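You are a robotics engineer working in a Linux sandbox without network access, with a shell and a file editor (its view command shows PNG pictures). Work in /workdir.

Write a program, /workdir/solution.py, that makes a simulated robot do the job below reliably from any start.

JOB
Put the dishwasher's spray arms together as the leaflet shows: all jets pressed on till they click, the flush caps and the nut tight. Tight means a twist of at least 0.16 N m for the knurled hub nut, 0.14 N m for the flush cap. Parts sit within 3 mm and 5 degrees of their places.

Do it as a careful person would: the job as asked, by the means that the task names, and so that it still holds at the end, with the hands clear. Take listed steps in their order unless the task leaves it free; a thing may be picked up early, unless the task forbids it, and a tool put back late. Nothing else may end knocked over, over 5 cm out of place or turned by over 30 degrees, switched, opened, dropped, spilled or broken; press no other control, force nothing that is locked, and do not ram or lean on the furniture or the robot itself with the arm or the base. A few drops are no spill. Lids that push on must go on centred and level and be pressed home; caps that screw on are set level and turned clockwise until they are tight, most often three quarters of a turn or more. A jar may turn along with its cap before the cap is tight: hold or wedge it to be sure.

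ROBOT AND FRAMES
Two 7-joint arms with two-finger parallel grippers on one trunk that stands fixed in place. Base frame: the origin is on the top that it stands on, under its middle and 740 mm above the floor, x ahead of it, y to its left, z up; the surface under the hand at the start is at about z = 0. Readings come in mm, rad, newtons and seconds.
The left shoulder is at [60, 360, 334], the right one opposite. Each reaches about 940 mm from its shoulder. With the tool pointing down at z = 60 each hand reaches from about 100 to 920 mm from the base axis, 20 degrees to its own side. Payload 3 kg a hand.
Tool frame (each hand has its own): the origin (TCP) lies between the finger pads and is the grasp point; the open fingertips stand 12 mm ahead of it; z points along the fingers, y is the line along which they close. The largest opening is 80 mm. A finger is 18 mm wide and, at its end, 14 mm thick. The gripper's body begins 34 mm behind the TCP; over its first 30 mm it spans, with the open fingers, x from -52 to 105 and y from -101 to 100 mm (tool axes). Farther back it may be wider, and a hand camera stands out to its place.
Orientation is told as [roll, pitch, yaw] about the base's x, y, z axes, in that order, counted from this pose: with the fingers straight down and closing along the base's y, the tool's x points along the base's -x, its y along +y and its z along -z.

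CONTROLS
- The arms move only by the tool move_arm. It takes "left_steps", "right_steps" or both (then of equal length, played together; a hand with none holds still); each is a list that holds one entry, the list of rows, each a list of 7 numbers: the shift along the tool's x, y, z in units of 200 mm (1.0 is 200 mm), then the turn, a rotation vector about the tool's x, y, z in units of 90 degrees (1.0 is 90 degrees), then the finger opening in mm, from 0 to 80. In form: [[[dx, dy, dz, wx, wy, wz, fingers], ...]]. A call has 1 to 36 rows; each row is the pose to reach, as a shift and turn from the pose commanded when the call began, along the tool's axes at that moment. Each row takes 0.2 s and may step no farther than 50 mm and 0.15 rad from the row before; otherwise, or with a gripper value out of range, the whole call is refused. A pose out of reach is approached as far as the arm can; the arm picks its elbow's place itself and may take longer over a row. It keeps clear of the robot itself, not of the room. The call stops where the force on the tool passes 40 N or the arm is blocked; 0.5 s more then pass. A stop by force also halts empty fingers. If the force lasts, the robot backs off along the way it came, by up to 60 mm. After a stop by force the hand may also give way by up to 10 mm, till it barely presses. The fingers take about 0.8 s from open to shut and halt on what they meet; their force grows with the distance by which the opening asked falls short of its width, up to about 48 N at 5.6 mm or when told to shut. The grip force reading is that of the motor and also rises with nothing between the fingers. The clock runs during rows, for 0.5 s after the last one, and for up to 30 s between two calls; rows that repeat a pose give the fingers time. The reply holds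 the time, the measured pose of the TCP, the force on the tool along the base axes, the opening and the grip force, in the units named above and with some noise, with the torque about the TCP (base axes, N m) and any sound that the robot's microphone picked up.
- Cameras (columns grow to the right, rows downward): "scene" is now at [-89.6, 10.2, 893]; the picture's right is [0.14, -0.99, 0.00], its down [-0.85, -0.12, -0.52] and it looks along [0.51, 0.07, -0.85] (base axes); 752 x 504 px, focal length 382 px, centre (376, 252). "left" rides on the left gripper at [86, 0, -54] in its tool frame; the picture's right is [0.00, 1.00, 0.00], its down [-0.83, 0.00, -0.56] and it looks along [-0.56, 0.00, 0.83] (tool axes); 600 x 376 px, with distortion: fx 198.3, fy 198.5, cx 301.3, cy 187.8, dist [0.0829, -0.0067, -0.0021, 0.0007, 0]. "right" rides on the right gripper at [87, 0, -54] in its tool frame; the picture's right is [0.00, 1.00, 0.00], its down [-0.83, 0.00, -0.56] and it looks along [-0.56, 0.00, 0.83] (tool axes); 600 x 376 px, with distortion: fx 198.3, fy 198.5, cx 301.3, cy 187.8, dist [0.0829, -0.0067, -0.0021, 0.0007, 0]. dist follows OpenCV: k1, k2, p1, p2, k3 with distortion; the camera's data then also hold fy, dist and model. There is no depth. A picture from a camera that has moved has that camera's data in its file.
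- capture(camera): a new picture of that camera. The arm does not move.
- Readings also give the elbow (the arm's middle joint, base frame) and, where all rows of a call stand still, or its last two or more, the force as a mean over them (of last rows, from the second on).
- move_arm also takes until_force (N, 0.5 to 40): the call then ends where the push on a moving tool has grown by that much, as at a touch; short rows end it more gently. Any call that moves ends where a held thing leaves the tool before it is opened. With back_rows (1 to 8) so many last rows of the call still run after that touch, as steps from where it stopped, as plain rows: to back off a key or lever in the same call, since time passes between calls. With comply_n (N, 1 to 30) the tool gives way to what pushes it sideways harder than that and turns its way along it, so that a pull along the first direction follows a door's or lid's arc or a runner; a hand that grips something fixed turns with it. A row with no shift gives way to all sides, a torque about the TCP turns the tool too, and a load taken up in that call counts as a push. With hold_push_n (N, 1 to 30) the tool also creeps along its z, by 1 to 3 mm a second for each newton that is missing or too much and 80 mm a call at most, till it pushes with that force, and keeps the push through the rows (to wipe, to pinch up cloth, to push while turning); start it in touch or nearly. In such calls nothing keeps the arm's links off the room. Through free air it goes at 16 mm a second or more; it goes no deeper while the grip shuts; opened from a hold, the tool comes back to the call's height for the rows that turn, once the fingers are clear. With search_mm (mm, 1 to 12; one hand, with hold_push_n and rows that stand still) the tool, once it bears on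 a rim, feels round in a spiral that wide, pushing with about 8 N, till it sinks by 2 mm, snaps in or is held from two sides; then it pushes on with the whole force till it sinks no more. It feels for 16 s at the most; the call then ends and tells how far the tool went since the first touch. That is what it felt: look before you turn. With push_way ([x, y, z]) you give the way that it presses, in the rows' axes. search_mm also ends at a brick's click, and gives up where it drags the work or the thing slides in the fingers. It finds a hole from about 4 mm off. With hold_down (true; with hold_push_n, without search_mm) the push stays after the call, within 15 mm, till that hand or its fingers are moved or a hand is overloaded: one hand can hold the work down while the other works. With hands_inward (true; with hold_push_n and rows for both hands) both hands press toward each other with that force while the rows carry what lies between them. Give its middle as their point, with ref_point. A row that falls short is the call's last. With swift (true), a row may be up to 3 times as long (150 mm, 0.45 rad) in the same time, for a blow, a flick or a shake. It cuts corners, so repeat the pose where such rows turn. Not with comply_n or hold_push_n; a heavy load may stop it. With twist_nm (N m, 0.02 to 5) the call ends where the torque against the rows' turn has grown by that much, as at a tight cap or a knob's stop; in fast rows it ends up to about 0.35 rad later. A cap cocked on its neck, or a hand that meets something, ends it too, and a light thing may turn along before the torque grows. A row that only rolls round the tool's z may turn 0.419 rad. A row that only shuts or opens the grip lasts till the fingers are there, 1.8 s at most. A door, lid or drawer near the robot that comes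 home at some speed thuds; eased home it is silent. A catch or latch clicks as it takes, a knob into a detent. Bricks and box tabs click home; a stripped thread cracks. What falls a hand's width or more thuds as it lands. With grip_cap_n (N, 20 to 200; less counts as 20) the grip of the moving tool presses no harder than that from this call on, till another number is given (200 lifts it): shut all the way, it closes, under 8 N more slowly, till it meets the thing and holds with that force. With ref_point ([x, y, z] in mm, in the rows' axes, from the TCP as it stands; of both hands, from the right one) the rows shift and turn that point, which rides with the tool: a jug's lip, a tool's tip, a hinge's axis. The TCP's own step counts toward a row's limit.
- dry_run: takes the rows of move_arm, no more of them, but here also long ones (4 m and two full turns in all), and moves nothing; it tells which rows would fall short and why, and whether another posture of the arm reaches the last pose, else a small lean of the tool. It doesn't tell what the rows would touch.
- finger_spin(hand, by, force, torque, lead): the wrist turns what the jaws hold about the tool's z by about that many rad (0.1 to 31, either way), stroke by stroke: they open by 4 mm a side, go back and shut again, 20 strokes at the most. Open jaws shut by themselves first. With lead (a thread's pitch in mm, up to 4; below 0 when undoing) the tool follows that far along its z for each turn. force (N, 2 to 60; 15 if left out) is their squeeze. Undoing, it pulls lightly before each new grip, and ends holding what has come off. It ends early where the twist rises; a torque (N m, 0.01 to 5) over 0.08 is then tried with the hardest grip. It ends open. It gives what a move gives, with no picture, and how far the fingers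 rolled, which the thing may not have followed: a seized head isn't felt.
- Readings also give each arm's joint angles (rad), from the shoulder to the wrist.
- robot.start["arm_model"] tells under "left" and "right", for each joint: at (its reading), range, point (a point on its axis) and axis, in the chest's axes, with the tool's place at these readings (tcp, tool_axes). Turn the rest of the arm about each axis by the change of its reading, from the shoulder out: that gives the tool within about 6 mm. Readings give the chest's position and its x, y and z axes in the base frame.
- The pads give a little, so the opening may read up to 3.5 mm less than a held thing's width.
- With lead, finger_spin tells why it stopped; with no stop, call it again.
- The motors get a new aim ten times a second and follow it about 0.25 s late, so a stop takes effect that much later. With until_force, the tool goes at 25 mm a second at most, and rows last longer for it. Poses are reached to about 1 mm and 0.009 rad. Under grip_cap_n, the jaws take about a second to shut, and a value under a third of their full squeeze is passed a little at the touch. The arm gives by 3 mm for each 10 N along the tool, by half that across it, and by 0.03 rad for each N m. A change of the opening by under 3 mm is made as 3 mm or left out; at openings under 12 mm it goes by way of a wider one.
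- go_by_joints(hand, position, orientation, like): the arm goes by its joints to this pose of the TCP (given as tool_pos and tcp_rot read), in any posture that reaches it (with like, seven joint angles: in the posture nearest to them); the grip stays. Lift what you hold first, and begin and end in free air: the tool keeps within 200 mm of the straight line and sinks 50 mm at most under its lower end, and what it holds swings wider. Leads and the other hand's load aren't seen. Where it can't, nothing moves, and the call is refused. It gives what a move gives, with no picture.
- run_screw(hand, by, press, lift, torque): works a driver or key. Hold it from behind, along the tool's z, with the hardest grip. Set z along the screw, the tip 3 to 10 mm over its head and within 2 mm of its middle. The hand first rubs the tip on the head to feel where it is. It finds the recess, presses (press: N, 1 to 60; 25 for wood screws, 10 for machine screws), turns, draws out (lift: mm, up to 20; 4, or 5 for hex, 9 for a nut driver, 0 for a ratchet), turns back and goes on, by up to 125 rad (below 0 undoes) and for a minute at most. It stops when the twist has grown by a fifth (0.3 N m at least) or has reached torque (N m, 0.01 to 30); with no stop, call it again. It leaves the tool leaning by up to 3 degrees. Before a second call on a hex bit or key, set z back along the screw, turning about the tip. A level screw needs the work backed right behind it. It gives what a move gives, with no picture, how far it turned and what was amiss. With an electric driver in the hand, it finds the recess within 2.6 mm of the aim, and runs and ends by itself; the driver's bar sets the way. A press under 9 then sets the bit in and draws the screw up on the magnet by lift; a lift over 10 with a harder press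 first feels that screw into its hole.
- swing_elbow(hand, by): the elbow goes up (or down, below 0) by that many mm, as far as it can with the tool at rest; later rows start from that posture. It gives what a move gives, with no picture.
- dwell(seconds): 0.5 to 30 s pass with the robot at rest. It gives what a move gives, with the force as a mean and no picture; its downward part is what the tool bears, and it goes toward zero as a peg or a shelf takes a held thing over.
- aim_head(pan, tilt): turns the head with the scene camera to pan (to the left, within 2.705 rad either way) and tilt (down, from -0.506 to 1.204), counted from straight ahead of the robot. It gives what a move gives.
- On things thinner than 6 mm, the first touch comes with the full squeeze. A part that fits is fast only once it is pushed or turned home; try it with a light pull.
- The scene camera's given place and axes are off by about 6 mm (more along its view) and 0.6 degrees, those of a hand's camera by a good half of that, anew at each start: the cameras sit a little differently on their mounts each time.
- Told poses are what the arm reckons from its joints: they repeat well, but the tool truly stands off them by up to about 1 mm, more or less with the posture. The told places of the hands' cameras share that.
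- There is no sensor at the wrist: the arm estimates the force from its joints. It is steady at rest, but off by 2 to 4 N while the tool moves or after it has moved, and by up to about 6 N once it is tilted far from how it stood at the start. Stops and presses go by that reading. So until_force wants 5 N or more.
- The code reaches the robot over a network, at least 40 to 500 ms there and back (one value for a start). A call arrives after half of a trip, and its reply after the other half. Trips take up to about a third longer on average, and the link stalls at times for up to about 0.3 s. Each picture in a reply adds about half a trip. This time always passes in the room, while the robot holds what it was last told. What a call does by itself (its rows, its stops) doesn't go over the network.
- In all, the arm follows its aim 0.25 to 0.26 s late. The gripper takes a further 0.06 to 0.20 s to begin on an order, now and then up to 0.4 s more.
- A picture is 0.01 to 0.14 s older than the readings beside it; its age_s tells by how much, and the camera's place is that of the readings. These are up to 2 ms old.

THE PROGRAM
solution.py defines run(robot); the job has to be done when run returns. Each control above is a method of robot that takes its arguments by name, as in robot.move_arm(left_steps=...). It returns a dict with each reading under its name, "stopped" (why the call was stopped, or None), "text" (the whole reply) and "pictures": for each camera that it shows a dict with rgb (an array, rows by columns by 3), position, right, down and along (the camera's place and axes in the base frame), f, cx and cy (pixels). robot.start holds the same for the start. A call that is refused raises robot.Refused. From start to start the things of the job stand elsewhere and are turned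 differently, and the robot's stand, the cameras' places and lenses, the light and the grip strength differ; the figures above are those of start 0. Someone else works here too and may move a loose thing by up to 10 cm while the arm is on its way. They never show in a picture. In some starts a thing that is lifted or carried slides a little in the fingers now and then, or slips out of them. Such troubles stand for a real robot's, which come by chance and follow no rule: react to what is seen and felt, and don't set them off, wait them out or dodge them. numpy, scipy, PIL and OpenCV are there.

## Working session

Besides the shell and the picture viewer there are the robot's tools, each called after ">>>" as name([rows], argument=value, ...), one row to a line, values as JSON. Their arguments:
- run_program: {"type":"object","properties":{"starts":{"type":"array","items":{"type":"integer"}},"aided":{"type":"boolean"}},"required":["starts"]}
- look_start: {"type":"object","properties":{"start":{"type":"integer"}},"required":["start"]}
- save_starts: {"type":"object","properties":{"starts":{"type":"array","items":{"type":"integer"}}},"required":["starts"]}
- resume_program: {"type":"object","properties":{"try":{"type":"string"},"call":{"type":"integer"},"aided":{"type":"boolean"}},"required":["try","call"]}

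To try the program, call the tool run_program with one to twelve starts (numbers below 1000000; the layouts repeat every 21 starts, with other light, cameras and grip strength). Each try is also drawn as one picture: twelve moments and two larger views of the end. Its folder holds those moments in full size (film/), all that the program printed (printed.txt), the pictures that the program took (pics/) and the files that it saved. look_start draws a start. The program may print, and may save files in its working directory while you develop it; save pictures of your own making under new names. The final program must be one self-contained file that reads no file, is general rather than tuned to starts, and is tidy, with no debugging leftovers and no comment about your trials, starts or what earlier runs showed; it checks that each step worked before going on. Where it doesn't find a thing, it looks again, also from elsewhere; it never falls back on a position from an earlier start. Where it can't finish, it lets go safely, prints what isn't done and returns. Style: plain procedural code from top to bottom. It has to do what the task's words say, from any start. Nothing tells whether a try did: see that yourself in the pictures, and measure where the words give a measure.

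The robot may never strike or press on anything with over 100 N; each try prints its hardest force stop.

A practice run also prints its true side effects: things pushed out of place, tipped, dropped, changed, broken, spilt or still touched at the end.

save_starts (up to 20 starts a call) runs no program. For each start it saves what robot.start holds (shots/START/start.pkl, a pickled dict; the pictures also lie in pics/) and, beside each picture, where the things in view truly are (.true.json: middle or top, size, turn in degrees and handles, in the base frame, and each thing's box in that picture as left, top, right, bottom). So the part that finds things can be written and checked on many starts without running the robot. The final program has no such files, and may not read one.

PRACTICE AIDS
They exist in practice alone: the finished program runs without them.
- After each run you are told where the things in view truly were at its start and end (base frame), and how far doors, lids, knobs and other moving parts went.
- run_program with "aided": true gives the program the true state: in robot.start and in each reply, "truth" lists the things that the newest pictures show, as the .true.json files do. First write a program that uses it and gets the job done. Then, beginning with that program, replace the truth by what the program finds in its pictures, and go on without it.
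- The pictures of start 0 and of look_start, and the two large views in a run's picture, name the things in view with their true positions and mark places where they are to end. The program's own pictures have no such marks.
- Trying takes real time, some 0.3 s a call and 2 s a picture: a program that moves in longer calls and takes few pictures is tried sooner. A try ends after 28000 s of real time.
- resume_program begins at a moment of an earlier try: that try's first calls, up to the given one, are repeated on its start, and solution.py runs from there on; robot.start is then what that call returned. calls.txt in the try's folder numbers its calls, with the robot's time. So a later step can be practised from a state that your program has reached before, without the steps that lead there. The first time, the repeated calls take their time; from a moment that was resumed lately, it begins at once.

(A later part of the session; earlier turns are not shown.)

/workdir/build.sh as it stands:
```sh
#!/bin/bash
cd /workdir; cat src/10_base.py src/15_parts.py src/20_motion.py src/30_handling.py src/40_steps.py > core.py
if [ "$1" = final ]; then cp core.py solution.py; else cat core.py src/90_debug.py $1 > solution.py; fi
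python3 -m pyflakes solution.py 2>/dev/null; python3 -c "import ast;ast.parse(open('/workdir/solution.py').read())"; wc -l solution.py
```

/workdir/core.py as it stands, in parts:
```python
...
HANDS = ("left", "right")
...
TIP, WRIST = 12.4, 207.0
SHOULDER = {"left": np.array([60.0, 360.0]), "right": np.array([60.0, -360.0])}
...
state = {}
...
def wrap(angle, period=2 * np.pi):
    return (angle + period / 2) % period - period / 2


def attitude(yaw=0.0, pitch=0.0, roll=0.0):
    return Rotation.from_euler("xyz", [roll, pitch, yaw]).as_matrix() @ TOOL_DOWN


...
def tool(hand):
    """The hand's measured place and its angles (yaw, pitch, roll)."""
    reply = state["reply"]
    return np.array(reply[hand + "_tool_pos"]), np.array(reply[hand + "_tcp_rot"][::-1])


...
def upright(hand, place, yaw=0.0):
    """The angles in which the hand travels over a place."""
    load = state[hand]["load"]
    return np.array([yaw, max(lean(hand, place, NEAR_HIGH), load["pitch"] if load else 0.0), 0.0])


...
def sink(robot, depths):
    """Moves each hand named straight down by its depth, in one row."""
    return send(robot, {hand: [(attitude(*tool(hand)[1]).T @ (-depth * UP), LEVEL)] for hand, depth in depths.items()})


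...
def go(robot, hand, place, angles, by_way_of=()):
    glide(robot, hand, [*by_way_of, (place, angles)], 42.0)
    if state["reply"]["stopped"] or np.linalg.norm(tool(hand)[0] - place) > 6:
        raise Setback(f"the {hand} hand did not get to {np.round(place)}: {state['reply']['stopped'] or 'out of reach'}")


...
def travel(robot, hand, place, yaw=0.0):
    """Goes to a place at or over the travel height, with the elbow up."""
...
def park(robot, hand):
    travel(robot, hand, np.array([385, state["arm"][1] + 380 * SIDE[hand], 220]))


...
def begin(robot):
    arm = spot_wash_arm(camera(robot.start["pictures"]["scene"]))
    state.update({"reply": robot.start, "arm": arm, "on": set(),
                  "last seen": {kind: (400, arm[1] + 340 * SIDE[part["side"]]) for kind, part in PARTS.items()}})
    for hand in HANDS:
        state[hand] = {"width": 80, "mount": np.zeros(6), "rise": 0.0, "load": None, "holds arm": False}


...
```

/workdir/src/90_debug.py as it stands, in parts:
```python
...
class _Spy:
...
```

```bash
cd /workdir && for r in 009 010 011; do echo == $r; cut -c1-200 runs/${r}_start0/printed.txt | tail -42; done
```

```text
== 009
     flush cap [489.0, -100.0, 27.0] -75.0 tilt 0 [20.0, 34.0] | flush cap [596.0, -268.0, 11.0] -89.0 tilt 0 [4.0, 18.0]
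creep      t=570.1 r p=[488.7, -99.6, 34.9] r=[0.0, -0.009, -0.305] F=[0.7, -0.1, 1.5] T=[0.04, 0.32, -0.05] w=30.8 gf=48.2 {}
creep      t=570.8 r p=[488.5, -99.6, 34.8] r=[0.0, -0.008, -0.351] F=[0.5, -0.7, -0.1] T=[0.12, 0.26, 0.12] w=30.8 gf=48.3 {}
creep      t=571.6 r p=[488.5, -99.6, 34.8] r=[0.0, -0.007, -0.389] F=[0.4, -1.4, 0.0] T=[0.16, 0.12, 0.1] w=30.8 gf=47.9 {}
creep      t=572.4 r p=[488.3, -99.6, 34.8] r=[0.0, -0.007, -0.425] F=[-0.3, -1.8, 1.8] T=[0.32, 0.08, 0.04] w=30.8 gf=48.1 {}
creep      t=573.1 r p=[488.5, -99.6, 34.8] r=[-0.002, -0.007, -0.468] F=[1.4, -1.4, 0.6] T=[0.29, 0.36, 0.14] w=30.8 gf=48.0 {}
creep      t=573.9 r p=[488.5, -99.6, 34.8] r=[-0.002, -0.007, -0.503] F=[0.8, -0.6, 1.2] T=[0.11, 0.09, 0.11] w=30.8 gf=48.1 {}
open       t=574.8 r p=[488.4, -99.6, 34.8] r=[-0.002, -0.007, -0.512] F=[1.5, -1.2, 0.8] T=[0.27, 0.26, -0.09] w=47.6 gf=0.0 {}
     flush cap [488.0, -100.0, 27.0] -87.0 tilt 0 [20.0, 34.0] | flush cap [596.0, -268.0, 11.0] -89.0 tilt 0 [4.0, 18.0]
dot [array([509.76, 527.5 ,  21.  ])]
shut       t=585.9 l p=[509.3, 527.8, 17.7] r=[-0.002, 0.0, -0.004] F=[-0.5, -0.8, -0.2] T=[0.01, -0.03, -0.08] w=17.2 gf=48.4 {}
arm [481.5  108.85   1.6 ] 91.59009864060926 3
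hold       t=598.2 r p=[486.1, -66.9, 14.3] r=[-0.005, -0.001, 1.601] F=[-0.4, -1.2, 1.0] T=[-0.14, -0.02, 0.21] w=41.2 gf=47.9 {}
arm [480.35 107.13   1.6 ] 91.43687073039322 7
nipple [array([356.93, 103.4 ,  55.5 ])] [356.38 104.02  55.5 ]
over       t=606.3 l p=[437.6, 106.4, 124.4] r=[0.002, -0.002, 0.002] F=[-0.1, 0.9, -0.2] T=[-0.18, 0.07, -0.15] w=17.2 gf=48.1 {}
search     t=627.7 l p=[440.5, 106.0, 58.9] r=[0.005, -0.005, 0.0] F=[-1.2, 3.3, 6.9] T=[-0.15, 0.03, 0.01] w=17.2 gf=47.8 {'the left tool went since the first touch': [2.6, -0.6, -1.6]}
holder     t=627.7 r p=[486.8, -67.2, 13.9] r=[-0.004, -0.002, 1.586] F=[3.4, -0.4, -0.5] T=[-0.06, 0.17, -0.5] w=41.2 gf=47.8 {'the left tool went since the first touch': [2.6, -0.6, -1.6]}
[-1.98, -0.35, 6.26]
     wash arm [487.0, 109.0, 34.0] -90.0 tilt 0 [0.0, 68.0] | rinse arm [486.0, 109.0, 45.0] -89.0 tilt 5 [20.0, 69.0] | red rinse jet [442.0, 106.0, 54.0] -87.0 tilt 4 [44.0, 63.0] | red rinse jet [3
     wash arm [485.0, 109.0, 34.0] -90.0 tilt 0 [0.0, 68.0] | rinse arm [486.0, 109.0, 43.0] -89.0 tilt 0 [32.0, 55.0] | red rinse jet [441.0, 106.0, 56.0] -85.0 tilt 0 [48.0, 65.0] | red rinse jet [3
dot [array([567.52, 529.73,  21.  ])]
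shut       t=637.4 l p=[567.8, 529.7, 18.1] r=[0.003, -0.002, -0.003] F=[-1.0, 0.1, 1.3] T=[-0.12, -0.09, -0.12] w=17.2 gf=48.1 {}
nipple [array([410.8 , 106.74,  55.5 ])] [408.37 105.33  55.5 ]
over       t=644.6 l p=[415.4, 126.3, 121.4] r=[0.0, 0.002, -0.002] F=[-1.1, 0.2, 0.5] T=[-0.09, 0.07, -0.02] w=17.2 gf=48.3 {}
search     t=665.6 l p=[412.5, 125.5, 63.4] r=[-0.009, -0.005, -0.007] F=[-1.3, -2.9, 5.9] T=[-0.13, -0.1, -0.04] w=17.2 gf=47.8 {'the left tool went since the first touch': [-2.4, 0.2, -0.6]}
holder     t=665.6 r p=[486.5, -66.3, 13.9] r=[-0.004, -0.002, 1.601] F=[0.7, -0.4, 0.7] T=[-0.26, 0.33, -0.13] w=41.2 gf=47.9 {'the left tool went since the first touch': [-2.4, 0.2, -0.6]}
[-1.22, -0.14, 6.31]
     wash arm [483.0, 109.0, 34.0] -89.0 tilt 0 [0.0, 68.0] | rinse arm [483.0, 109.0, 44.0] -89.0 tilt 4 [24.0, 64.0] | white rinse jet [584.0, 314.0, 9.0] 49.0 tilt 0 [0.0, 17.0] | white rinse jet [
     wash arm [482.0, 109.0, 34.0] -89.0 tilt 0 [0.0, 68.0] | rinse arm [483.0, 109.0, 43.0] -88.0 tilt 0 [32.0, 55.0] | white rinse jet [584.0, 314.0, 9.0] 49.0 tilt 0 [0.0, 17.0] | white rinse jet [
dot []
Traceback (most recent call last):
  File "solution.py", line 407, in run
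    off=xjet(robot,L,np.array([346.7,455,4]))
  File "solution.py", line 350, in xjet
    pic=look(robot,h); b=find_bores(pic,foot,foot[2]+17,8,2.3); print('dot',b); f=b[0]-17*UP
                                                                                  ~^^^
IndexError: list index out of range
== 010
dot [array([567.64, 529.53,  21.  ])]
shut       t=532.2 l p=[567.7, 529.5, 18.1] r=[-0.002, 0.007, 0.0] F=[-0.4, -0.2, 0.3] T=[-0.05, -0.03, -0.09] w=17.2 gf=48.2 {}
arm [481.56 106.89   1.6 ] 91.7959984689259 7
nipple [array([409.92, 104.23,  55.5 ])] [409.6  104.64  55.5 ]
DRY right [610. 111.  98.] every row is in reach
stop       t=544.8 r p=[610.2, 110.9, 67.5] r=[0.002, -0.002, 0.001] F=[-0.2, -0.4, 2.9] T=[0.09, -0.09, -0.05] w=0.0 gf=36.4 {}
err [-0.3  -0.04 -0.3 ] [359.9, -263.9, 422.0]
DRY left [410. 104.  71.] every row is in reach
over       t=545.8 l p=[409.8, 104.6, 71.6] r=[0.003, 0.002, 0.002] F=[-1.3, -0.8, 0.6] T=[-0.06, -0.12, -0.16] w=16.8 gf=47.9 {}
err [-0.07  0.37  0.2 ] [194.0, 282.0, 620.9]
search     t=563.7 l p=[407.5, 103.1, 62.2] r=[-0.002, -0.005, -0.002] F=[4.2, -3.1, 6.5] T=[0.12, -0.07, -0.05] w=16.8 gf=47.7 {'the left tool went since the first touch': [-2.2, -1.2, -0.2]}
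holder     t=563.7 r p=[609.7, 110.1, 68.8] r=[0.002, -0.002, 0.001] F=[-0.9, -1.6, 5.4] T=[0.12, 0.05, -0.01] w=0.0 gf=36.8 {'the left tool went since the first touch': [-2.2, -1.2, -0.2]}
[-0.9, 0.24, 7.71]
     wash arm [482.0, 106.0, 34.0] -87.0 tilt 0 [0.0, 68.0] | rinse arm [481.0, 106.0, 43.0] -87.0 tilt 1 [31.0, 56.0] | white rinse jet [584.0, 314.0, 9.0] 49.0 tilt 0 [0.0, 17.0] | white rinse jet [
     wash arm [482.0, 106.0, 34.0] -87.0 tilt 0 [0.0, 68.0] | rinse arm [481.0, 106.0, 43.0] -87.0 tilt 0 [32.0, 55.0] | white rinse jet [584.0, 314.0, 9.0] 49.0 tilt 0 [0.0, 17.0] | white rinse jet [
dot [array([583.14, 312.97,  17.  ])]
shut       t=572.7 l p=[583.1, 312.7, 14.0] r=[0.0, 0.003, -0.005] F=[-0.8, -0.8, 0.3] T=[-0.01, -0.05, -0.06] w=17.2 gf=48.1 {}
arm [480.4  105.32   1.62] 92.70080109591419 7
nipple [array([551.72, 108.4 ,  55.5 ])] [552.32 108.71  55.5 ]
DRY right [352.  99.  98.] right hand would fall short: row 1 (row 1: the arm would meet the other arm; short by 64.0 mm and 0.0 rad; no clear posture reaches the last pose from here; it does with the
stop       t=582.9 r p=[351.4, 35.4, 102.0] r=[-0.002, -0.002, 0.0] F=[0.9, -1.4, 1.7] T=[0.38, 0.29, -0.13] w=0.0 gf=37.0 {}
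err [ -0.15 -63.84  34.2 ] [274.9, -328.8, 578.0]
DRY left [552. 108.  71.] every row is in reach
over       t=583.9 l p=[551.8, 108.6, 71.8] r=[0.003, 0.0, 0.0] F=[-0.9, -0.9, 0.9] T=[0.0, -0.1, 0.0] w=17.2 gf=47.7 {}
err [0.02 0.2  0.4 ] [258.8, 281.0, 580.0]
search     t=602.4 l p=[552.7, 107.9, 56.4] r=[0.005, 0.005, -0.009] F=[-4.6, 1.5, 8.6] T=[-0.11, -0.04, 0.03] w=17.2 gf=47.5 {'the left tool went since the first touch': [-0.2, -0.5, -0.8]}
holder     t=602.4 r p=[351.4, 35.4, 102.1] r=[-0.002, -0.002, 0.0] F=[0.8, -1.4, 1.7] T=[0.37, 0.29, -0.11] w=0.0 gf=36.9 {'the left tool went since the first touch': [-0.2, -0.5, -0.8]}
[-0.85, 0.0, 7.56]
     wash arm [480.0, 108.0, 34.0] -89.0 tilt 0 [0.0, 68.0] | rinse arm [481.0, 108.0, 45.0] -89.0 tilt 7 [18.0, 73.0] | white rinse jet [553.0, 108.0, 51.0] 49.0 tilt 0 [43.0, 60.0] | white rinse jet
     wash arm [480.0, 108.0, 34.0] -89.0 tilt 0 [0.0, 68.0] | rinse arm [480.0, 108.0, 43.0] -89.0 tilt 0 [32.0, 55.0] | white rinse jet [552.0, 109.0, 58.0] 49.0 tilt 0 [49.0, 66.0] | white rinse jet
dot [array([510.1 , 527.36,  21.  ])]
shut       t=612.3 l p=[509.9, 527.4, 18.5] r=[0.0, 0.005, 0.005] F=[-0.7, 0.9, 0.6] T=[-0.21, -0.04, -0.09] w=17.2 gf=48.4 {}
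arm [479.05 106.93   1.59] 91.20635020502984 7
nipple [array([355.51, 105.8 ,  55.5 ])] [355.07 104.32  55.5 ]
DRY right [608. 110.  98.] right hand would fall short: row 1 (row 1: the arm would meet the other arm; short by 246.0 mm and 0.157 rad; no clear posture reaches the last pose from here; it does with 
stop       t=623.2 r p=[365.6, 38.8, 109.8] r=[0.023, -0.117, 0.131] F=[-12.7, -4.8, 5.1] T=[0.55, -1.11, 0.57] w=0.0 gf=0.1 {'stops so far': '2, the hardest at 55 N'}
err [-242.42  -70.84   42.  ] [262.0, -322.9, 587.9]
DRY left [355. 106.  72.] left hand would fall short: row 1 (row 1: the arm would meet the other arm; short by 67.0 mm and 0.052 rad; no clear posture reaches the last pose from here; it does with the
over       t=627.5 l p=[376.6, 104.7, 83.7] r=[-0.046, 0.18, 0.037] F=[-0.2, 0.5, 0.2] T=[-0.1, 0.06, -0.06] w=17.2 gf=47.6 {'stopped': 'stopped in row 3 (right hand): the force on the tool passed its
err [21.29 -1.1  11.6 ] [235.0, 381.9, 609.1]
== 011
over       t=665.4 l p=[603.7, 111.1, 72.7] r=[-0.002, 0.002, 0.002] F=[-1.0, -0.6, -0.6] T=[0.03, 0.0, 0.0] w=17.2 gf=48.0 {}
err [0.08 0.07 0.8 ] [280.0, 275.1, 560.0]
     wash arm [482.0, 108.0, 34.0] -88.0 tilt 0 [0.0, 68.0] | rinse arm [482.0, 108.0, 43.0] -88.0 tilt 0 [32.0, 55.0] | red rinse jet [606.0, 111.0, 67.0] -88.0 tilt 0 [58.0, 75.0] | red rinse jet [3
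down       t=666.7 l p=[603.5, 111.2, 63.5] r=[0.0, 0.003, 0.002] F=[-0.9, 0.2, 1.0] T=[-0.17, -0.08, -0.05] w=17.2 gf=48.9 {}
foot 49.1
  L [603.7, 111.2, 63.0] [-0.9, -0.7, 1.3] R [355.5, 110.6, 71.8] [0.3, -2.0, 3.8] None None
  L [604.0, 110.9, 63.1] [-2.3, 0.0, 4.2] R [355.4, 110.8, 71.6] [-0.9, -1.6, 7.5] None None
  L [604.1, 111.1, 63.1] [-3.8, 0.9, 6.5] R [355.5, 110.7, 71.6] [-1.6, -0.2, 10.0] None None
  L [604.2, 110.7, 63.1] [-4.3, 0.5, 8.2] R [355.5, 111.1, 71.5] [-2.0, -0.7, 11.5] None None
  L [604.2, 110.6, 63.2] [-6.0, 1.5, 11.2] R [355.4, 111.2, 71.2] [-2.8, -1.0, 15.9] None None
  L [604.3, 110.4, 63.4] [-6.8, 0.5, 14.8] R [355.5, 111.5, 71.2] [-3.7, -1.9, 19.3] None None
  L [604.3, 110.3, 63.5] [-5.2, 0.7, 16.4] R [355.5, 111.7, 71.1] [-4.1, -1.8, 21.3] None None
  L [604.4, 110.1, 63.5] [-6.1, 1.0, 18.2] R [355.6, 112.0, 71.0] [-4.5, -1.4, 23.5] None None
  L [603.9, 110.3, 62.2] [-9.9, 1.6, 20.1] R [355.6, 111.8, 71.1] [-5.3, 0.1, 26.2] snap None
     wash arm [482.0, 108.0, 34.0] -88.0 tilt 0 [0.0, 68.0] | rinse arm [483.0, 108.0, 43.0] -89.0 tilt 0 [32.0, 55.0] | red rinse jet [607.0, 111.0, 56.0] -88.0 tilt 0 [48.0, 65.0] | red rinse jet [3
     wash arm [482.0, 108.0, 34.0] -88.0 tilt 0 [0.0, 68.0] | rinse arm [483.0, 108.0, 43.0] -88.0 tilt 0 [32.0, 55.0] | red rinse jet [607.0, 112.0, 56.0] -88.0 tilt 0 [48.0, 65.0] | red rinse jet [3
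dot [array([345.97, 454.55,  21.  ])]
shut       t=687.1 l p=[346.2, 453.9, 20.7] r=[-0.002, -0.002, 0.0] F=[0.5, -0.4, -0.2] T=[-0.2, 0.18, -0.12] w=17.2 gf=48.5 {}
lifted     t=689.1 l p=[346.4, 454.4, 109.8] r=[-0.002, 0.003, -0.002] F=[-0.8, -1.0, -0.6] T=[0.07, 0.01, -0.09] w=17.2 gf=48.3 {}
     red rinse jet [607.0, 112.0, 56.0] -88.0 tilt 0 [48.0, 65.0] | white rinse jet [555.0, 110.0, 56.0] 49.0 tilt 0 [48.0, 65.0] | white rinse jet [411.0, 106.0, 58.0] -87.0 tilt 0 [49.0, 66.0] | red
arm [481.28 106.79   1.6 ] 91.44583098520417 7
nipple [array([357.88, 103.08,  55.5 ])] [357.32 103.66  55.5 ]
DRY right [607. 117. 102.] every row is in reach
stop       t=698.9 r p=[607.8, 117.3, 82.7] r=[0.449, 0.003, 0.002] F=[1.2, -1.1, -0.5] T=[0.24, 0.15, -0.03] w=0.0 gf=34.0 {}
err [ 0.56 -0.06  0.5 ] [334.0, -260.0, 482.1]
DRY left [358. 103.  74.] every row is in reach
over       t=700.0 l p=[358.2, 103.0, 74.4] r=[-0.002, -0.002, 0.0] F=[-1.1, -0.4, 1.0] T=[-0.11, 0.01, 0.06] w=17.2 gf=48.0 {}
err [ 0.09 -0.08  0.3 ] [167.9, 285.1, 633.0]
     wash arm [482.0, 108.0, 34.0] -88.0 tilt 0 [0.0, 68.0] | rinse arm [483.0, 108.0, 43.0] -88.0 tilt 0 [32.0, 55.0] | red rinse jet [607.0, 112.0, 56.0] -88.0 tilt 0 [48.0, 65.0] | red rinse jet [3
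down       t=701.4 l p=[358.0, 103.3, 68.5] r=[0.0, 0.002, 0.0] F=[-0.8, -0.6, -0.8] T=[-0.09, 0.0, -0.07] w=17.2 gf=47.9 {'stopped': "stopped in row 3 (left hand): the force on the tool changed by as
foot 51.9
  L [357.8, 103.2, 67.2] [-0.5, 0.0, -0.9] R [607.6, 117.3, 81.8] [-0.8, -0.9, 0.3] None None
  L [357.9, 103.3, 66.7] [-1.0, 0.0, 0.6] R [607.7, 117.4, 81.0] [-0.3, -0.9, 2.3] None None
  L [358.0, 103.0, 66.3] [-1.9, -0.1, 4.6] R [607.7, 117.5, 81.1] [-1.7, -1.3, 6.0] None None
  L [358.4, 102.6, 66.0] [-2.0, 0.0, 5.7] R [607.7, 117.7, 81.1] [-1.9, -1.6, 7.1] None None
  L [358.6, 102.5, 65.7] [-3.7, 1.9, 11.0] R [607.7, 117.8, 81.1] [-3.5, -2.9, 11.2] None None
  L [358.6, 102.4, 65.6] [-2.1, 3.2, 13.7] R [607.8, 117.9, 81.1] [-4.4, -3.3, 12.9] None None
  L [358.5, 102.5, 65.4] [-3.1, 3.8, 16.4] R [607.8, 117.9, 81.2] [-5.2, -3.9, 14.8] None None
  L [358.6, 102.4, 65.2] [-3.7, 4.3, 19.6] R [608.0, 118.1, 81.0] [-6.3, -4.8, 18.4] None None
  L [358.4, 102.7, 64.4] [-3.7, 3.1, 20.5] R [607.9, 117.9, 81.0] [-4.1, -1.7, 18.2] snap None
     wash arm [482.0, 108.0, 34.0] -88.0 tilt 0 [0.0, 68.0] | rinse arm [483.0, 108.0, 43.0] -88.0 tilt 0 [32.0, 55.0] | red rinse jet [607.0, 113.0, 56.0] -87.0 tilt 0 [48.0, 65.0] | red rinse jet [3
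     wash arm [482.0, 108.0, 34.0] -88.0 tilt 0 [0.0, 68.0] | rinse arm [482.0, 108.0, 43.0] -88.0 tilt 0 [32.0, 55.0] | red rinse jet [606.0, 113.0, 56.0] -87.0 tilt 0 [48.0, 65.0] | red rinse jet [3
```

```bash
cd /workdir && for d in runs/019_*; do echo == $d; grep "closer" $d/printed.txt | sed -E 's/.*closer (.*) \[ *([-0-9.]+) +([-0-9.]+) +([-0-9.]+) *\] tri \[ *([-0-9.]+) +([-0-9.]+) +([-0-9.]+) *\] (.*)/\1|\2|\3|\4|\7/' | awk -F'|' '{k=substr($1,1,1) substr($1,5,1); key=k int($2/10) int($3/10); if(key!=last) printf " | %s %d,%d %d:",k,$2,$3,$4; printf " %.1f",$5-$4; last=key}' | cut -c1-700; echo; grep solve_mount $d/printed.txt | sed 's/.*->//' | sed -n '2p;4p'; done
```

```text
== runs/019_start0
 | b  395,523 4: 0.9 1.2 | b  338,521 4: 0.9 0.8 | b  452,525 4: 0.5 1.2 | b  501,448 4: 0.6 1.3 | b  518,369 0: 0.2 1.1 | b  350,367 0: 1.4 0.9 | fh 536,-262 4: 1.0 0.7 | fh 594,-262 4: 0.9 -0.9 | fh 375,-25 0: 0.1 0.5 | hs 364,-265 12: -0.2 -0.1 | re 475,-186 4: -0.1 | we 418,-264 12: 0.1 -0.1 | hn 475,-263 4: 0.3 0.4 | we 568,529 4: 1.3 1.1 | we 583,312 0: 1.2 -1.9 | we 376,-27 0: 1.1 1.5 | rj 346,454 4: 1.0 1.2 | rj 510,528 4: 0.0 0.6

 ([-0.01  0.02  0.   -0.12 -0.03 -0.  ],[481.27 113.33   1.62],0.13,0.34) 
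 ([-0.01 -0.02  0.    0.06 -0.03  0.02],[482.02 112.34   1.62],-0.32,0.47) 
== runs/019_start15
 | b  420,356 4: 0.2 0.4 | b  438,410 4: 0.4 0.5 | b  381,410 4: 0.3 0.6 | b  439,278 0: 0.5 0.1 | b  321,-122 0: 0.8 0.6 | b  316,-124 0: 0.3 0.7 -0.5 0.8 | b  309,-125 0: 0.5 1.1 0.7 0.6 | b  305,-130 0: 0.3 0.7

 ([ 0.06 -0.19 -0.02  1.13  0.29  0.12],[446.1   18.45   1.48],-0.38,0.36) 
 ([-0.01 -0.02 -0.    0.09 -0.03  0.06],[446.61  17.74   1.48],-0.93,0.13) 
== runs/019_start25
 | b  441,317 4: -0.2 0.8 | b  441,410 4: 0.9 0.8 | b  384,410 4: 0.6 0.5 | b  326,410 4: 1.0 0.7 | b  517,241 0: 0.6 0.7 | b  566,217 0: 1.1 0.9 | fh 500,-360 4: 1.0 1.1 | fh 558,-360 4: -0.2 1.0 | fh 297,-123 0: 1.0 0.5 | hs 328,-360 12: -0.0 0.3 | re 439,-283 4: 0.1 | we 382,-360 12: -0.0 0.1 | hn 439,-360 4: -0.2 0.9 | we 491,313 4: -0.4 0.1 | we 556,411 4: 0.4 0.6 | we 294,-127 0: 0.7 1.1 0.6 1.3 -0.5 0.8 0.6 0.7 0.8 1.4 0.1 0.7 0.6 0.5

 ([ 0.02  0.07 -0.02 -0.32  0.06  0.01],[419.8   17.22   1.48],0.35,0.20) 
 ([ 0.   -0.01  0.    0.02  0.02 -0.02],[421.52  18.02   1.48],-0.72,0.21) 
== runs/019_start26
 | b  385,415 4: 0.1 0.8 | b  327,414 4: 0.2 0.5 | b  326,331 4: 0.1 0.5 | b  422,349 4: 0.9 0.7 | b  442,415 4: 0.3 0.5 | b  550,201 0: 1.1 1.3 | fh 527,-359 4: 0.4 0.3 | fh 585,-355 4: 0.2 -0.3 | fh 321,-96 0: 1.2 0.6 | hs 354,-371 12: -0.3 -0.2 | re 461,-286 4: -0.9 | we 409,-367 12: 0.0 0.2 | hn 465,-363 4: 0.0 0.5 | we 557,416 4: -0.2 0.5 | we 566,324 4: 0.2 -0.3 -0.5 0.2 0.7 | rj 500,420 4: 0.1 0.7 | rj 525,260 0: 0.1 0.4

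 ([ 0.01 -0.01  0.    0.03  0.03 -0.06],[434.84  42.57   1.55],0.26,0.33) 
 ([-0.01  0.03 -0.02 -0.09 -0.06 -0.14],[435.55  42.22   1.55],-0.33,0.25) 
== runs/019_start27
 | b  393,537 4: 0.8 1.4 | b  336,532 4: 0.9 1.1 | b  450,541 4: 0.0 1.7 | b  325,377 0: 1.1 0.8 | b  527,502 4: 1.2 1.1 | b  541,254 0: 1.1 1.2 | b  346,-33 0: 0.9 0.8 | b  347,-29 0: -0.3 1.1 1.1 0.9 0.7 1.2 1.0 1.3

 ([ 0.01  0.01  0.   -0.06  0.04  0.04],[447.2  105.17   1.63],0.34,0.25) 
 ([ 0.    0.01 -0.   -0.03  0.   -0.01],[448.47 105.91   1.64],-0.99,0.22) 
== runs/019_start28
 | b  397,448 4: 0.7 0.8 | b  382,509 4: 0.0 0.3 | b  440,509 4: -0.2 0.6 | b  325,509 4: 0.5 0.2 | b  324,364 0: 0.2 0.8 | b  564,287 0: 0.4 0.6 | fh 499,-259 4: 0.3 0.3 | fh 557,-259 4: 0.3 0.2 | fh 362,-20 0: 1.1 -0.2 | hs 327,-259 12: 0.0 0.1 | re 439,-183 4: -0.3 | we 381,-259 12: 0.4 0.4 | hn 438,-259 4: -0.4 1.0 | we 529,450 4: 0.5 1.4 | we 555,509 4: 0.4 0.6 | rj 579,452 4: -0.2 -0.2 | rj 498,509 4: 0.2 0.7

 ([-0.   -0.    0.01  0.01 -0.03  0.02],[475.53 122.29   1.55],0.26,0.28) 
 ([ 0.02  0.   -0.    0.    0.15 -0.38],[475.82 121.52   1.55],-0.34,0.21) 
== runs/019_start3
 | b  389,505 4: 0.6 0.8 | b  332,502 4: 0.3 0.4 | b  342,435 4: -0.0 0.2 | b  447,509 4: 0.7 0.3 | b  539,408 4: 1.3 1.1 | b  561,287 0: 0.9 | b  589,194 0: 1.1 1.3 | fh 524,-266 4: 0.4 0.9 | fh 582,-269 4: -0.2 0.4 | fh 367,-5 0: 1.2 0.8 | hs 351,-255 12: -0.2 0.4 | re 468,-185 4: -1.0 | we 406,-258 12: -0.1 0.3 | hn 462,-262 4: 1.0 1.5 | we 562,516 4: 0.7 1.0 | we 580,339 0: 0.5 0.9 | rj 505,512 4: 0.7 0.9 | rj 599,419 4: 1.6 1.2

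 ([-0.    0.   -0.    0.   -0.   -0.01],[485.19 133.69   1.53],0.81,0.21) 
 ([-0.    0.01 -0.01 -0.02 -0.03  0.02],[484.31 133.98   1.54],-0.69,0.36) 
== runs/019_start31
 | b  370,451 4: 0.3 0.8 | b  383,509 4: 0.6 1.0 | b  325,509 4: 0.3 | b  334,452 4: 1.1 1.1 | b  324,366 0: 1.2 1.2 | b  355,-21 0: 0.2 0.8 | b  518,407 4: 0.7 0.5 | b  441,509 4: 0.7 0.7 | fh 534,-269 4: 0.8 1.1 | fh 592,-271 4: 1.2 0.2 | fh 355,-22 0: 1.3 0.5 | hs 361,-264 12: -0.4 0.4 | re 476,-190 4: 0.7 | we 416,-266 12: 0.3 0.5 | hn 473,-267 4: -0.2 0.4 | we 404,403 4: 0.8 1.4 | we 358,-24 0: 0.8 0.3

 ([ 0.01  0.    0.   -0.03  0.02 -0.03],[452.01 119.66   1.67],0.32,0.26) 
 ([-0.   -0.   -0.    0.02 -0.02  0.01],[453.11 119.95   1.67],-0.86,0.23) 
== runs/019_start32
 | b  437,380 4: 0.3 1.1 | b  439,458 4: 0.8 0.8 | b  382,458 4: 0.8 0.8 | b  324,458 4: 1.0 1.0

 ([ 0.    0.   -0.01 -0.02  0.01  0.02],[470.05  67.92   1.54],0.35,0.26) 
 ([-0.01  0.02  0.01 -0.11 -0.02 -0.01],[470.51  67.07   1.54],-1.12,0.32) 
== runs/019_start33
 | b  394,459 4: 1.1 1.2 | b  440,440 4: 1.8 1.0 | b  440,510 4: 1.0 1.0 | b  383,510 4: 0.8 0.9 | b  325,510 4: 1.0 1.2 | b  576,270 0: 0.8 1.4 | fh 533,-256 4: -0.2 0.6 | fh 592,-253 4: 0.0 1.0 | fh 380,-18 0: 1.7 0.8 | hs 361,-264 12: -0.1 0.3 | re 470,-182 4: -0.8 | we 416,-261 12: 0.1 0.2 | hn 472,-259 4: -0.5 0.7 | we 334,366 0: 0.7 0.5 | we 554,511 4: 0.7 1.6 | we 386,-18 0: 1.9 -1.9 -2.0 -2.0 1.3 1.5 | rj 497,510 4: 1.5 1.1 | rj 570,406 4: 0.2 0.7

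 ([ 0.    0.    0.   -0.02  0.02 -0.04],[493.21 119.72   1.55],0.46,0.22) 
 ([ 0.    0.01  0.01 -0.06  0.07 -0.07],[492.18 120.53   1.55],0.22,0.38) 
== runs/019_start34
 | b  407,346 4: 1.1 0.7 | b  395,414 4: 0.3 | b  453,416 4: 0.5 0.9 | b  454,280 0: 0.6 0.9 | b  340,376 4: 0.3 0.3 | b  339,376 4: 1.1 0.5 | b  337,414 4: 0.0 0.0 | b  597,251 0: 1.6 1.6 | fh 548,-367 4: -0.2 0.4 | fh 606,-365 4: 0.4 1.1 | fh 299,-131 0: 0.6 0.6 | hs 375,-371 12: -0.5 0.1 | re 485,-291 4: 0.1 | we 430,-370 12: 0.0 0.6 | hn 487,-368 4: -0.0 0.9 | we 568,422 4: 0.2 0.4 | we 557,223 0: 0.5 0.8 | we 298,-131 0: 0.1 0.7 0.3 0.3 | we 300,-132 0: 0.2 0.6 | we 298,-132 0: -0.1 0.7 0.1 1.9 0.3 0.9 0.6 0.9

 ([ 0.   -0.01  0.    0.02  0.   -0.02],[423.54   9.51   1.48],0.73,0.24) 
 ([-0.01  0.01 -0.   -0.05 -0.03  0.  ],[423.95   7.9    1.48],-0.80,0.24) 
== runs/019_start8
 | b  382,292 4: 0.9 | b  308,309 4: 0.8 0.3 | b  317,380 4: 0.4 0.4 | b  374,385 4: 0.4 0.8 | b  432,389 4: 0.4 0.6 | b  541,225 0: 0.4 1.1 | b  526,183 0: 0.8 0.9 | fh 511,-413 4: 0.6 0.7 | fh 569,-411 4: 0.6 0.1 | fh 323,-175 0: 1.1 -0.1 | hs 339,-419 12: -0.0 0.0 | re 448,-339 4: -1.1 | we 393,-418 12: -0.1 -0.0 0.9 0.4 0.2 0.7 | we 393,-421 12: -0.7 -0.1 0.2 0.1 -0.2 -0.2 1.0 0.3 0.6 0.2 | hn 450,-416 4: 0.1 0.7 | we 546,399 4: 0.6 0.6 | we 532,303 4: 0.8 1.2 | rj 490,395 4: 1.0 0.8 | rj 586,163 0: 1.1 0.6

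 ([ 0.01  0.   -0.    0.01  0.04 -0.04],[442.12 -39.56   1.52],0.95,0.26) 
 ([ 0.    0.01 -0.   -0.02 -0.    0.01],[442.68 -38.13   1.52],-0.88,0.15) 
```

```bash
cd /workdir && mkdir -p src_v19 && cp src/*.py src_v19/ && cat > /tmp/exp.py <<'E'

SH3 = {h: np.r_[SHOULDER[h], 334.0] for h in HANDS}
def lean(hand, place, room=226.0, roll=0.0):
    room = {255.0: 219.0, 315.0: 226.0}.get(room, room)
    for pitch in np.arange(0, 0.6, 0.02):
        axis = -attitude(0, pitch, roll)[:, 2]
        wrist = place + WRIST * axis - SH3[hand]
        if np.hypot(wrist @ axis, np.linalg.norm(np.cross(wrist, axis)) - 88) > room:
            break
    return pitch
def show(tag, h):
    r = state['reply']; print(f"  {tag:9s} t={r['t']:6.1f} {h[0]} p={tool(h)[0].round()} a={tool(h)[1].round(2)} j={np.round(r[h+'_joint angles'],2)} elbow={np.round(r[h+'_elbow'])}")
def by_joints(robot, hand, place, angles):
    j = np.array(state['reply'][hand + '_joint angles'])
    like = [wrap(j[0] + j[2]), j[1] * np.cos(j[2]), 0, j[3], 0, 0.6, j[6] + j[4]]
    state['reply'] = robot.go_by_joints(hand=hand, position=list(map(float, place)), orientation=list(map(float, angles[::-1])), like=list(map(float, like)))
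    print('   ', state['reply']['text'].split('\n')[0][:200])
def run(robot):
    robot = _Spy(robot); begin(robot)
    for hub in [(420,-75),(420,20),(455,120),(480,-75)]:
      state['arm'] = np.array([*hub, np.pi/2])
      for variant in (1, 2):
        for s in (-72, 72):
            print('hub', hub, 's', s, 'variant', variant)
            try:
                state['right']['width'] = 0; state['left']['width'] = 18
                park(robot, 'right')
                travel(robot, 'left', np.array([hub[0] + s, hub[1], 125.0])); show('left', 'left')
                back = np.array([hub[0] - 126 * np.sign(s), hub[1] + 7.4, 105.0]); slant = np.array([0, lean('right', back, roll=0.45), 0.45])
                way = back + [0, -250, 20]
                travel(robot, 'right', way); show('way', 'right')
                if variant == 1:
                    mid = back + [0, -170, 20]
                    go(robot, 'right', mid, np.array([0, lean('right', mid, roll=0.45), 0.45])); show('mid', 'right')
                    go(robot, 'right', back, slant); show('back', 'right')
                else:
                    by_joints(robot, 'right', back, slant); show('back', 'right')
                for _ in range(4): sink(robot, {'left': 4, 'right': 2})
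                show('sunk', 'right'); show('sunk', 'left')
                if variant == 1:
                    go(robot, 'right', mid, np.array([0, lean('right', mid, roll=0.45), 0.45])); show('mid', 'right')
                    go(robot, 'right', way, upright('right', way)); show('way', 'right')
                else:
                    by_joints(robot, 'right', way, upright('right', way)); show('way', 'right')
                park(robot, 'right'); show('park', 'right')
            except (Setback, robot.Refused) as e:
                print('  TROUBLE', e)
            for h in HANDS:
                if abs(state['reply'][h + '_joint angles'][2]) > 1.3:
                    try:
                        park(robot, h); show('flipped', h); by_joints(robot, h, *tool(h)); show('restored', h)
                    except (Setback, robot.Refused) as e: print('  TROUBLE', e)
E
./build.sh /tmp/exp.py
```

```text
1079 solution.py
```

>>> run_program(starts=[0], aided=true)

```text
start 0: the program ran to its end; ended at 234 s after 160 calls; force stops 0; side effects: none; picture: runs/020_start0/film.png
truly, at the start (base frame, mm): wash arm middle [482.0, 114.0, 34.0], turned -88.0 degrees; hub seal middle [365.0, -265.0, 14.0], turned -89.0 degrees; rinse arm middle [476.0, -186.0, 15.0], turned -89.0 degrees; bearing washer middle [419.0, -264.0, 14.0], turned -89.0 degrees; knurled hub nut middle [477.0, -263.0, 11.0], turned -89.0 degrees; blue wash jet middle [338.0, 523.0, 13.0], turned -88.0 degrees; blue wash jet middle [350.0, 369.0, 9.0], turned 54.0 degrees; blue wash jet middle [396.0, 525.0, 13.0], turned -88.0 degrees; blue wash jet middle [502.0, 450.0, 13.0], turned 107.0 degrees; blue wash jet middle [453.0, 527.0, 13.0], turned -88.0 degrees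; blue wash jet middle [519.0, 371.0, 9.0], turned -4.0 degrees; flush cap middle [537.0, -263.0, 11.0], turned -89.0 degrees; flush cap middle [595.0, -262.0, 11.0], turned -89.0 degrees; red rinse jet middle [510.0, 529.0, 13.0], turned -88.0 degrees; white rinse jet middle [584.0, 314.0, 9.0], turned 49.0 degrees; white rinse jet middle [568.0, 531.0, 13.0], turned -88.0 degrees
truly, at the end (base frame, mm): wash arm middle [482.0, 114.0, 34.0], turned -88.0 degrees; hub seal middle [365.0, -265.0, 14.0], turned -89.0 degrees; rinse arm middle [476.0, -186.0, 15.0], turned -89.0 degrees; bearing washer middle [419.0, -264.0, 14.0], turned -89.0 degrees; knurled hub nut middle [477.0, -263.0, 11.0], turned -89.0 degrees; blue wash jet middle [338.0, 523.0, 13.0], turned -88.0 degrees; blue wash jet middle [350.0, 369.0, 9.0], turned 54.0 degrees; blue wash jet middle [396.0, 525.0, 13.0], turned -88.0 degrees; blue wash jet middle [502.0, 450.0, 13.0], turned 107.0 degrees; blue wash jet middle [453.0, 527.0, 13.0], turned -88.0 degrees; blue wash jet middle [519.0, 371.0, 9.0], turned -4.0 degrees; flush cap middle [537.0, -263.0, 11.0], turned -89.0 degrees; flush cap middle [595.0, -262.0, 11.0], turned -89.0 degrees; red rinse jet middle [510.0, 529.0, 13.0], turned -88.0 degrees; white rinse jet middle [584.0, 314.0, 9.0], turned 49.0 degrees; white rinse jet middle [568.0, 531.0, 13.0], turned -88.0 degrees
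  t= 201.6 r p=[ 355. -238.  125.] a=[0.   0.1  0.45] j=[ 1.12 -0.3  -0.91  2.96  0.58  0.42 -0.29] elbow=[ 100. -427.  651.]
  way       t= 203.0 r p=[ 354. -318.  125.] a=[0.  0.1 0. ] j=[ 0.51 -0.27 -0.44  2.98 -0.21  0.52  0.28] elbow=[  67. -397.  658.]
  park      t= 204.7 r p=[ 384. -455.  220.] a=[ 0. -0.  0.] j=[ 0.24 -0.55 -0.59  2.86 -0.42  0.8   0.02] elbow=[ -33. -430.  639.]
hub (480, -75) s -72 variant 2
  left      t= 206.2 l p=[408. -75. 125.] a=[0. 0. 0.] j=[ 0.25  0.44  0.64  2.18 -0.42  0.65  1.19] elbow=[235. 265. 593.]
  way       t= 208.6 r p=[ 607. -318.  125.] a=[-0.  0. -0.] j=[ 0.52  0.36 -0.44  2.22  0.26  0.61 -0.1 ] elbow=[ 235. -299.  603.]
    t: 210.8
  back      t= 210.8 r p=[606. -68. 105.] a=[ 0.   -0.    0.45] j=[ 0.03  0.55  0.43  2.07  0.48  0.44 -0.04] elbow=[ 287. -318.  565.]
  sunk      t= 213.8 r p=[606. -68.  97.] a=[ 0.   -0.    0.45] j=[ 0.03  0.56  0.43  2.06  0.48  0.42 -0.05] elbow=[ 291. -318.  561.]
  sunk      t= 213.8 l p=[408. -75. 109.] a=[0. 0. 0.] j=[ 0.27  0.47  0.61  2.17 -0.45  0.63  1.21] elbow=[244. 260. 585.]
    t: 216.1
  way       t= 216.1 r p=[ 606. -317.  125.] a=[0. 0. 0.] j=[0.08 0.32 0.   2.23 0.   0.58 0.08] elbow=[ 239. -346.  607.]
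  park      t= 219.2 r p=[ 386. -456.  220.] a=[0. 0. 0.] j=[-0.14 -0.48 -0.16  2.87 -0.1   0.75 -0.21] elbow=[ -14. -363.  652.]
hub (480, -75) s 72 variant 2
[  220.2 #139] SWING left [0.272, 0.471, 0.609, 2.173, -0.454, 0.627, 1.208] -> [0.389, 0.436, 0.492, 2.18, -0.354, 0.606, 1.141] [408.3, -75.0, 109.2]
  left      t= 221.7 l p=[552. -75. 125.] a=[ 0. -0.  0.] j=[ 0.35  0.63  0.42  1.78 -0.35  0.8   0.94] elbow=[282. 244. 544.]
  way       t= 223.5 r p=[ 354. -317.  124.] a=[ 0.    0.1  -0.01] j=[ 0.09 -0.24  0.07  2.98  0.05  0.5   0.11] elbow=[  64. -354.  661.]
    t: 226.1
  back      t= 226.1 r p=[354. -67. 106.] a=[-0.    0.    0.45] j=[-0.68  0.52  1.05  2.73 -1.07  0.01  1.35] elbow=[ 254. -425.  589.]
  sunk      t= 229.2 r p=[355. -68.  97.] a=[-0.    0.    0.45] j=[-0.59  0.51  0.96  2.72 -1.09 -0.03  1.36] elbow=[ 259. -413.  588.]
  sunk      t= 229.2 l p=[552. -76. 109.] a=[-0.01 -0.    0.  ] j=[ 0.36  0.66  0.41  1.78 -0.36  0.78  0.94] elbow=[287. 241. 537.]
    t: 231.7
  way       t= 231.7 r p=[ 354. -318.  126.] a=[0.  0.1 0. ] j=[-0.02 -0.25  0.19  2.98  0.13  0.5   0.04] elbow=[  60. -345.  660.]
  park      t= 233.6 r p=[ 386. -454.  219.] a=[-0.  0. -0.] j=[-0.24 -0.47 -0.04  2.87 -0.03  0.75 -0.26] elbow=[  -8. -347.  653.]
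```

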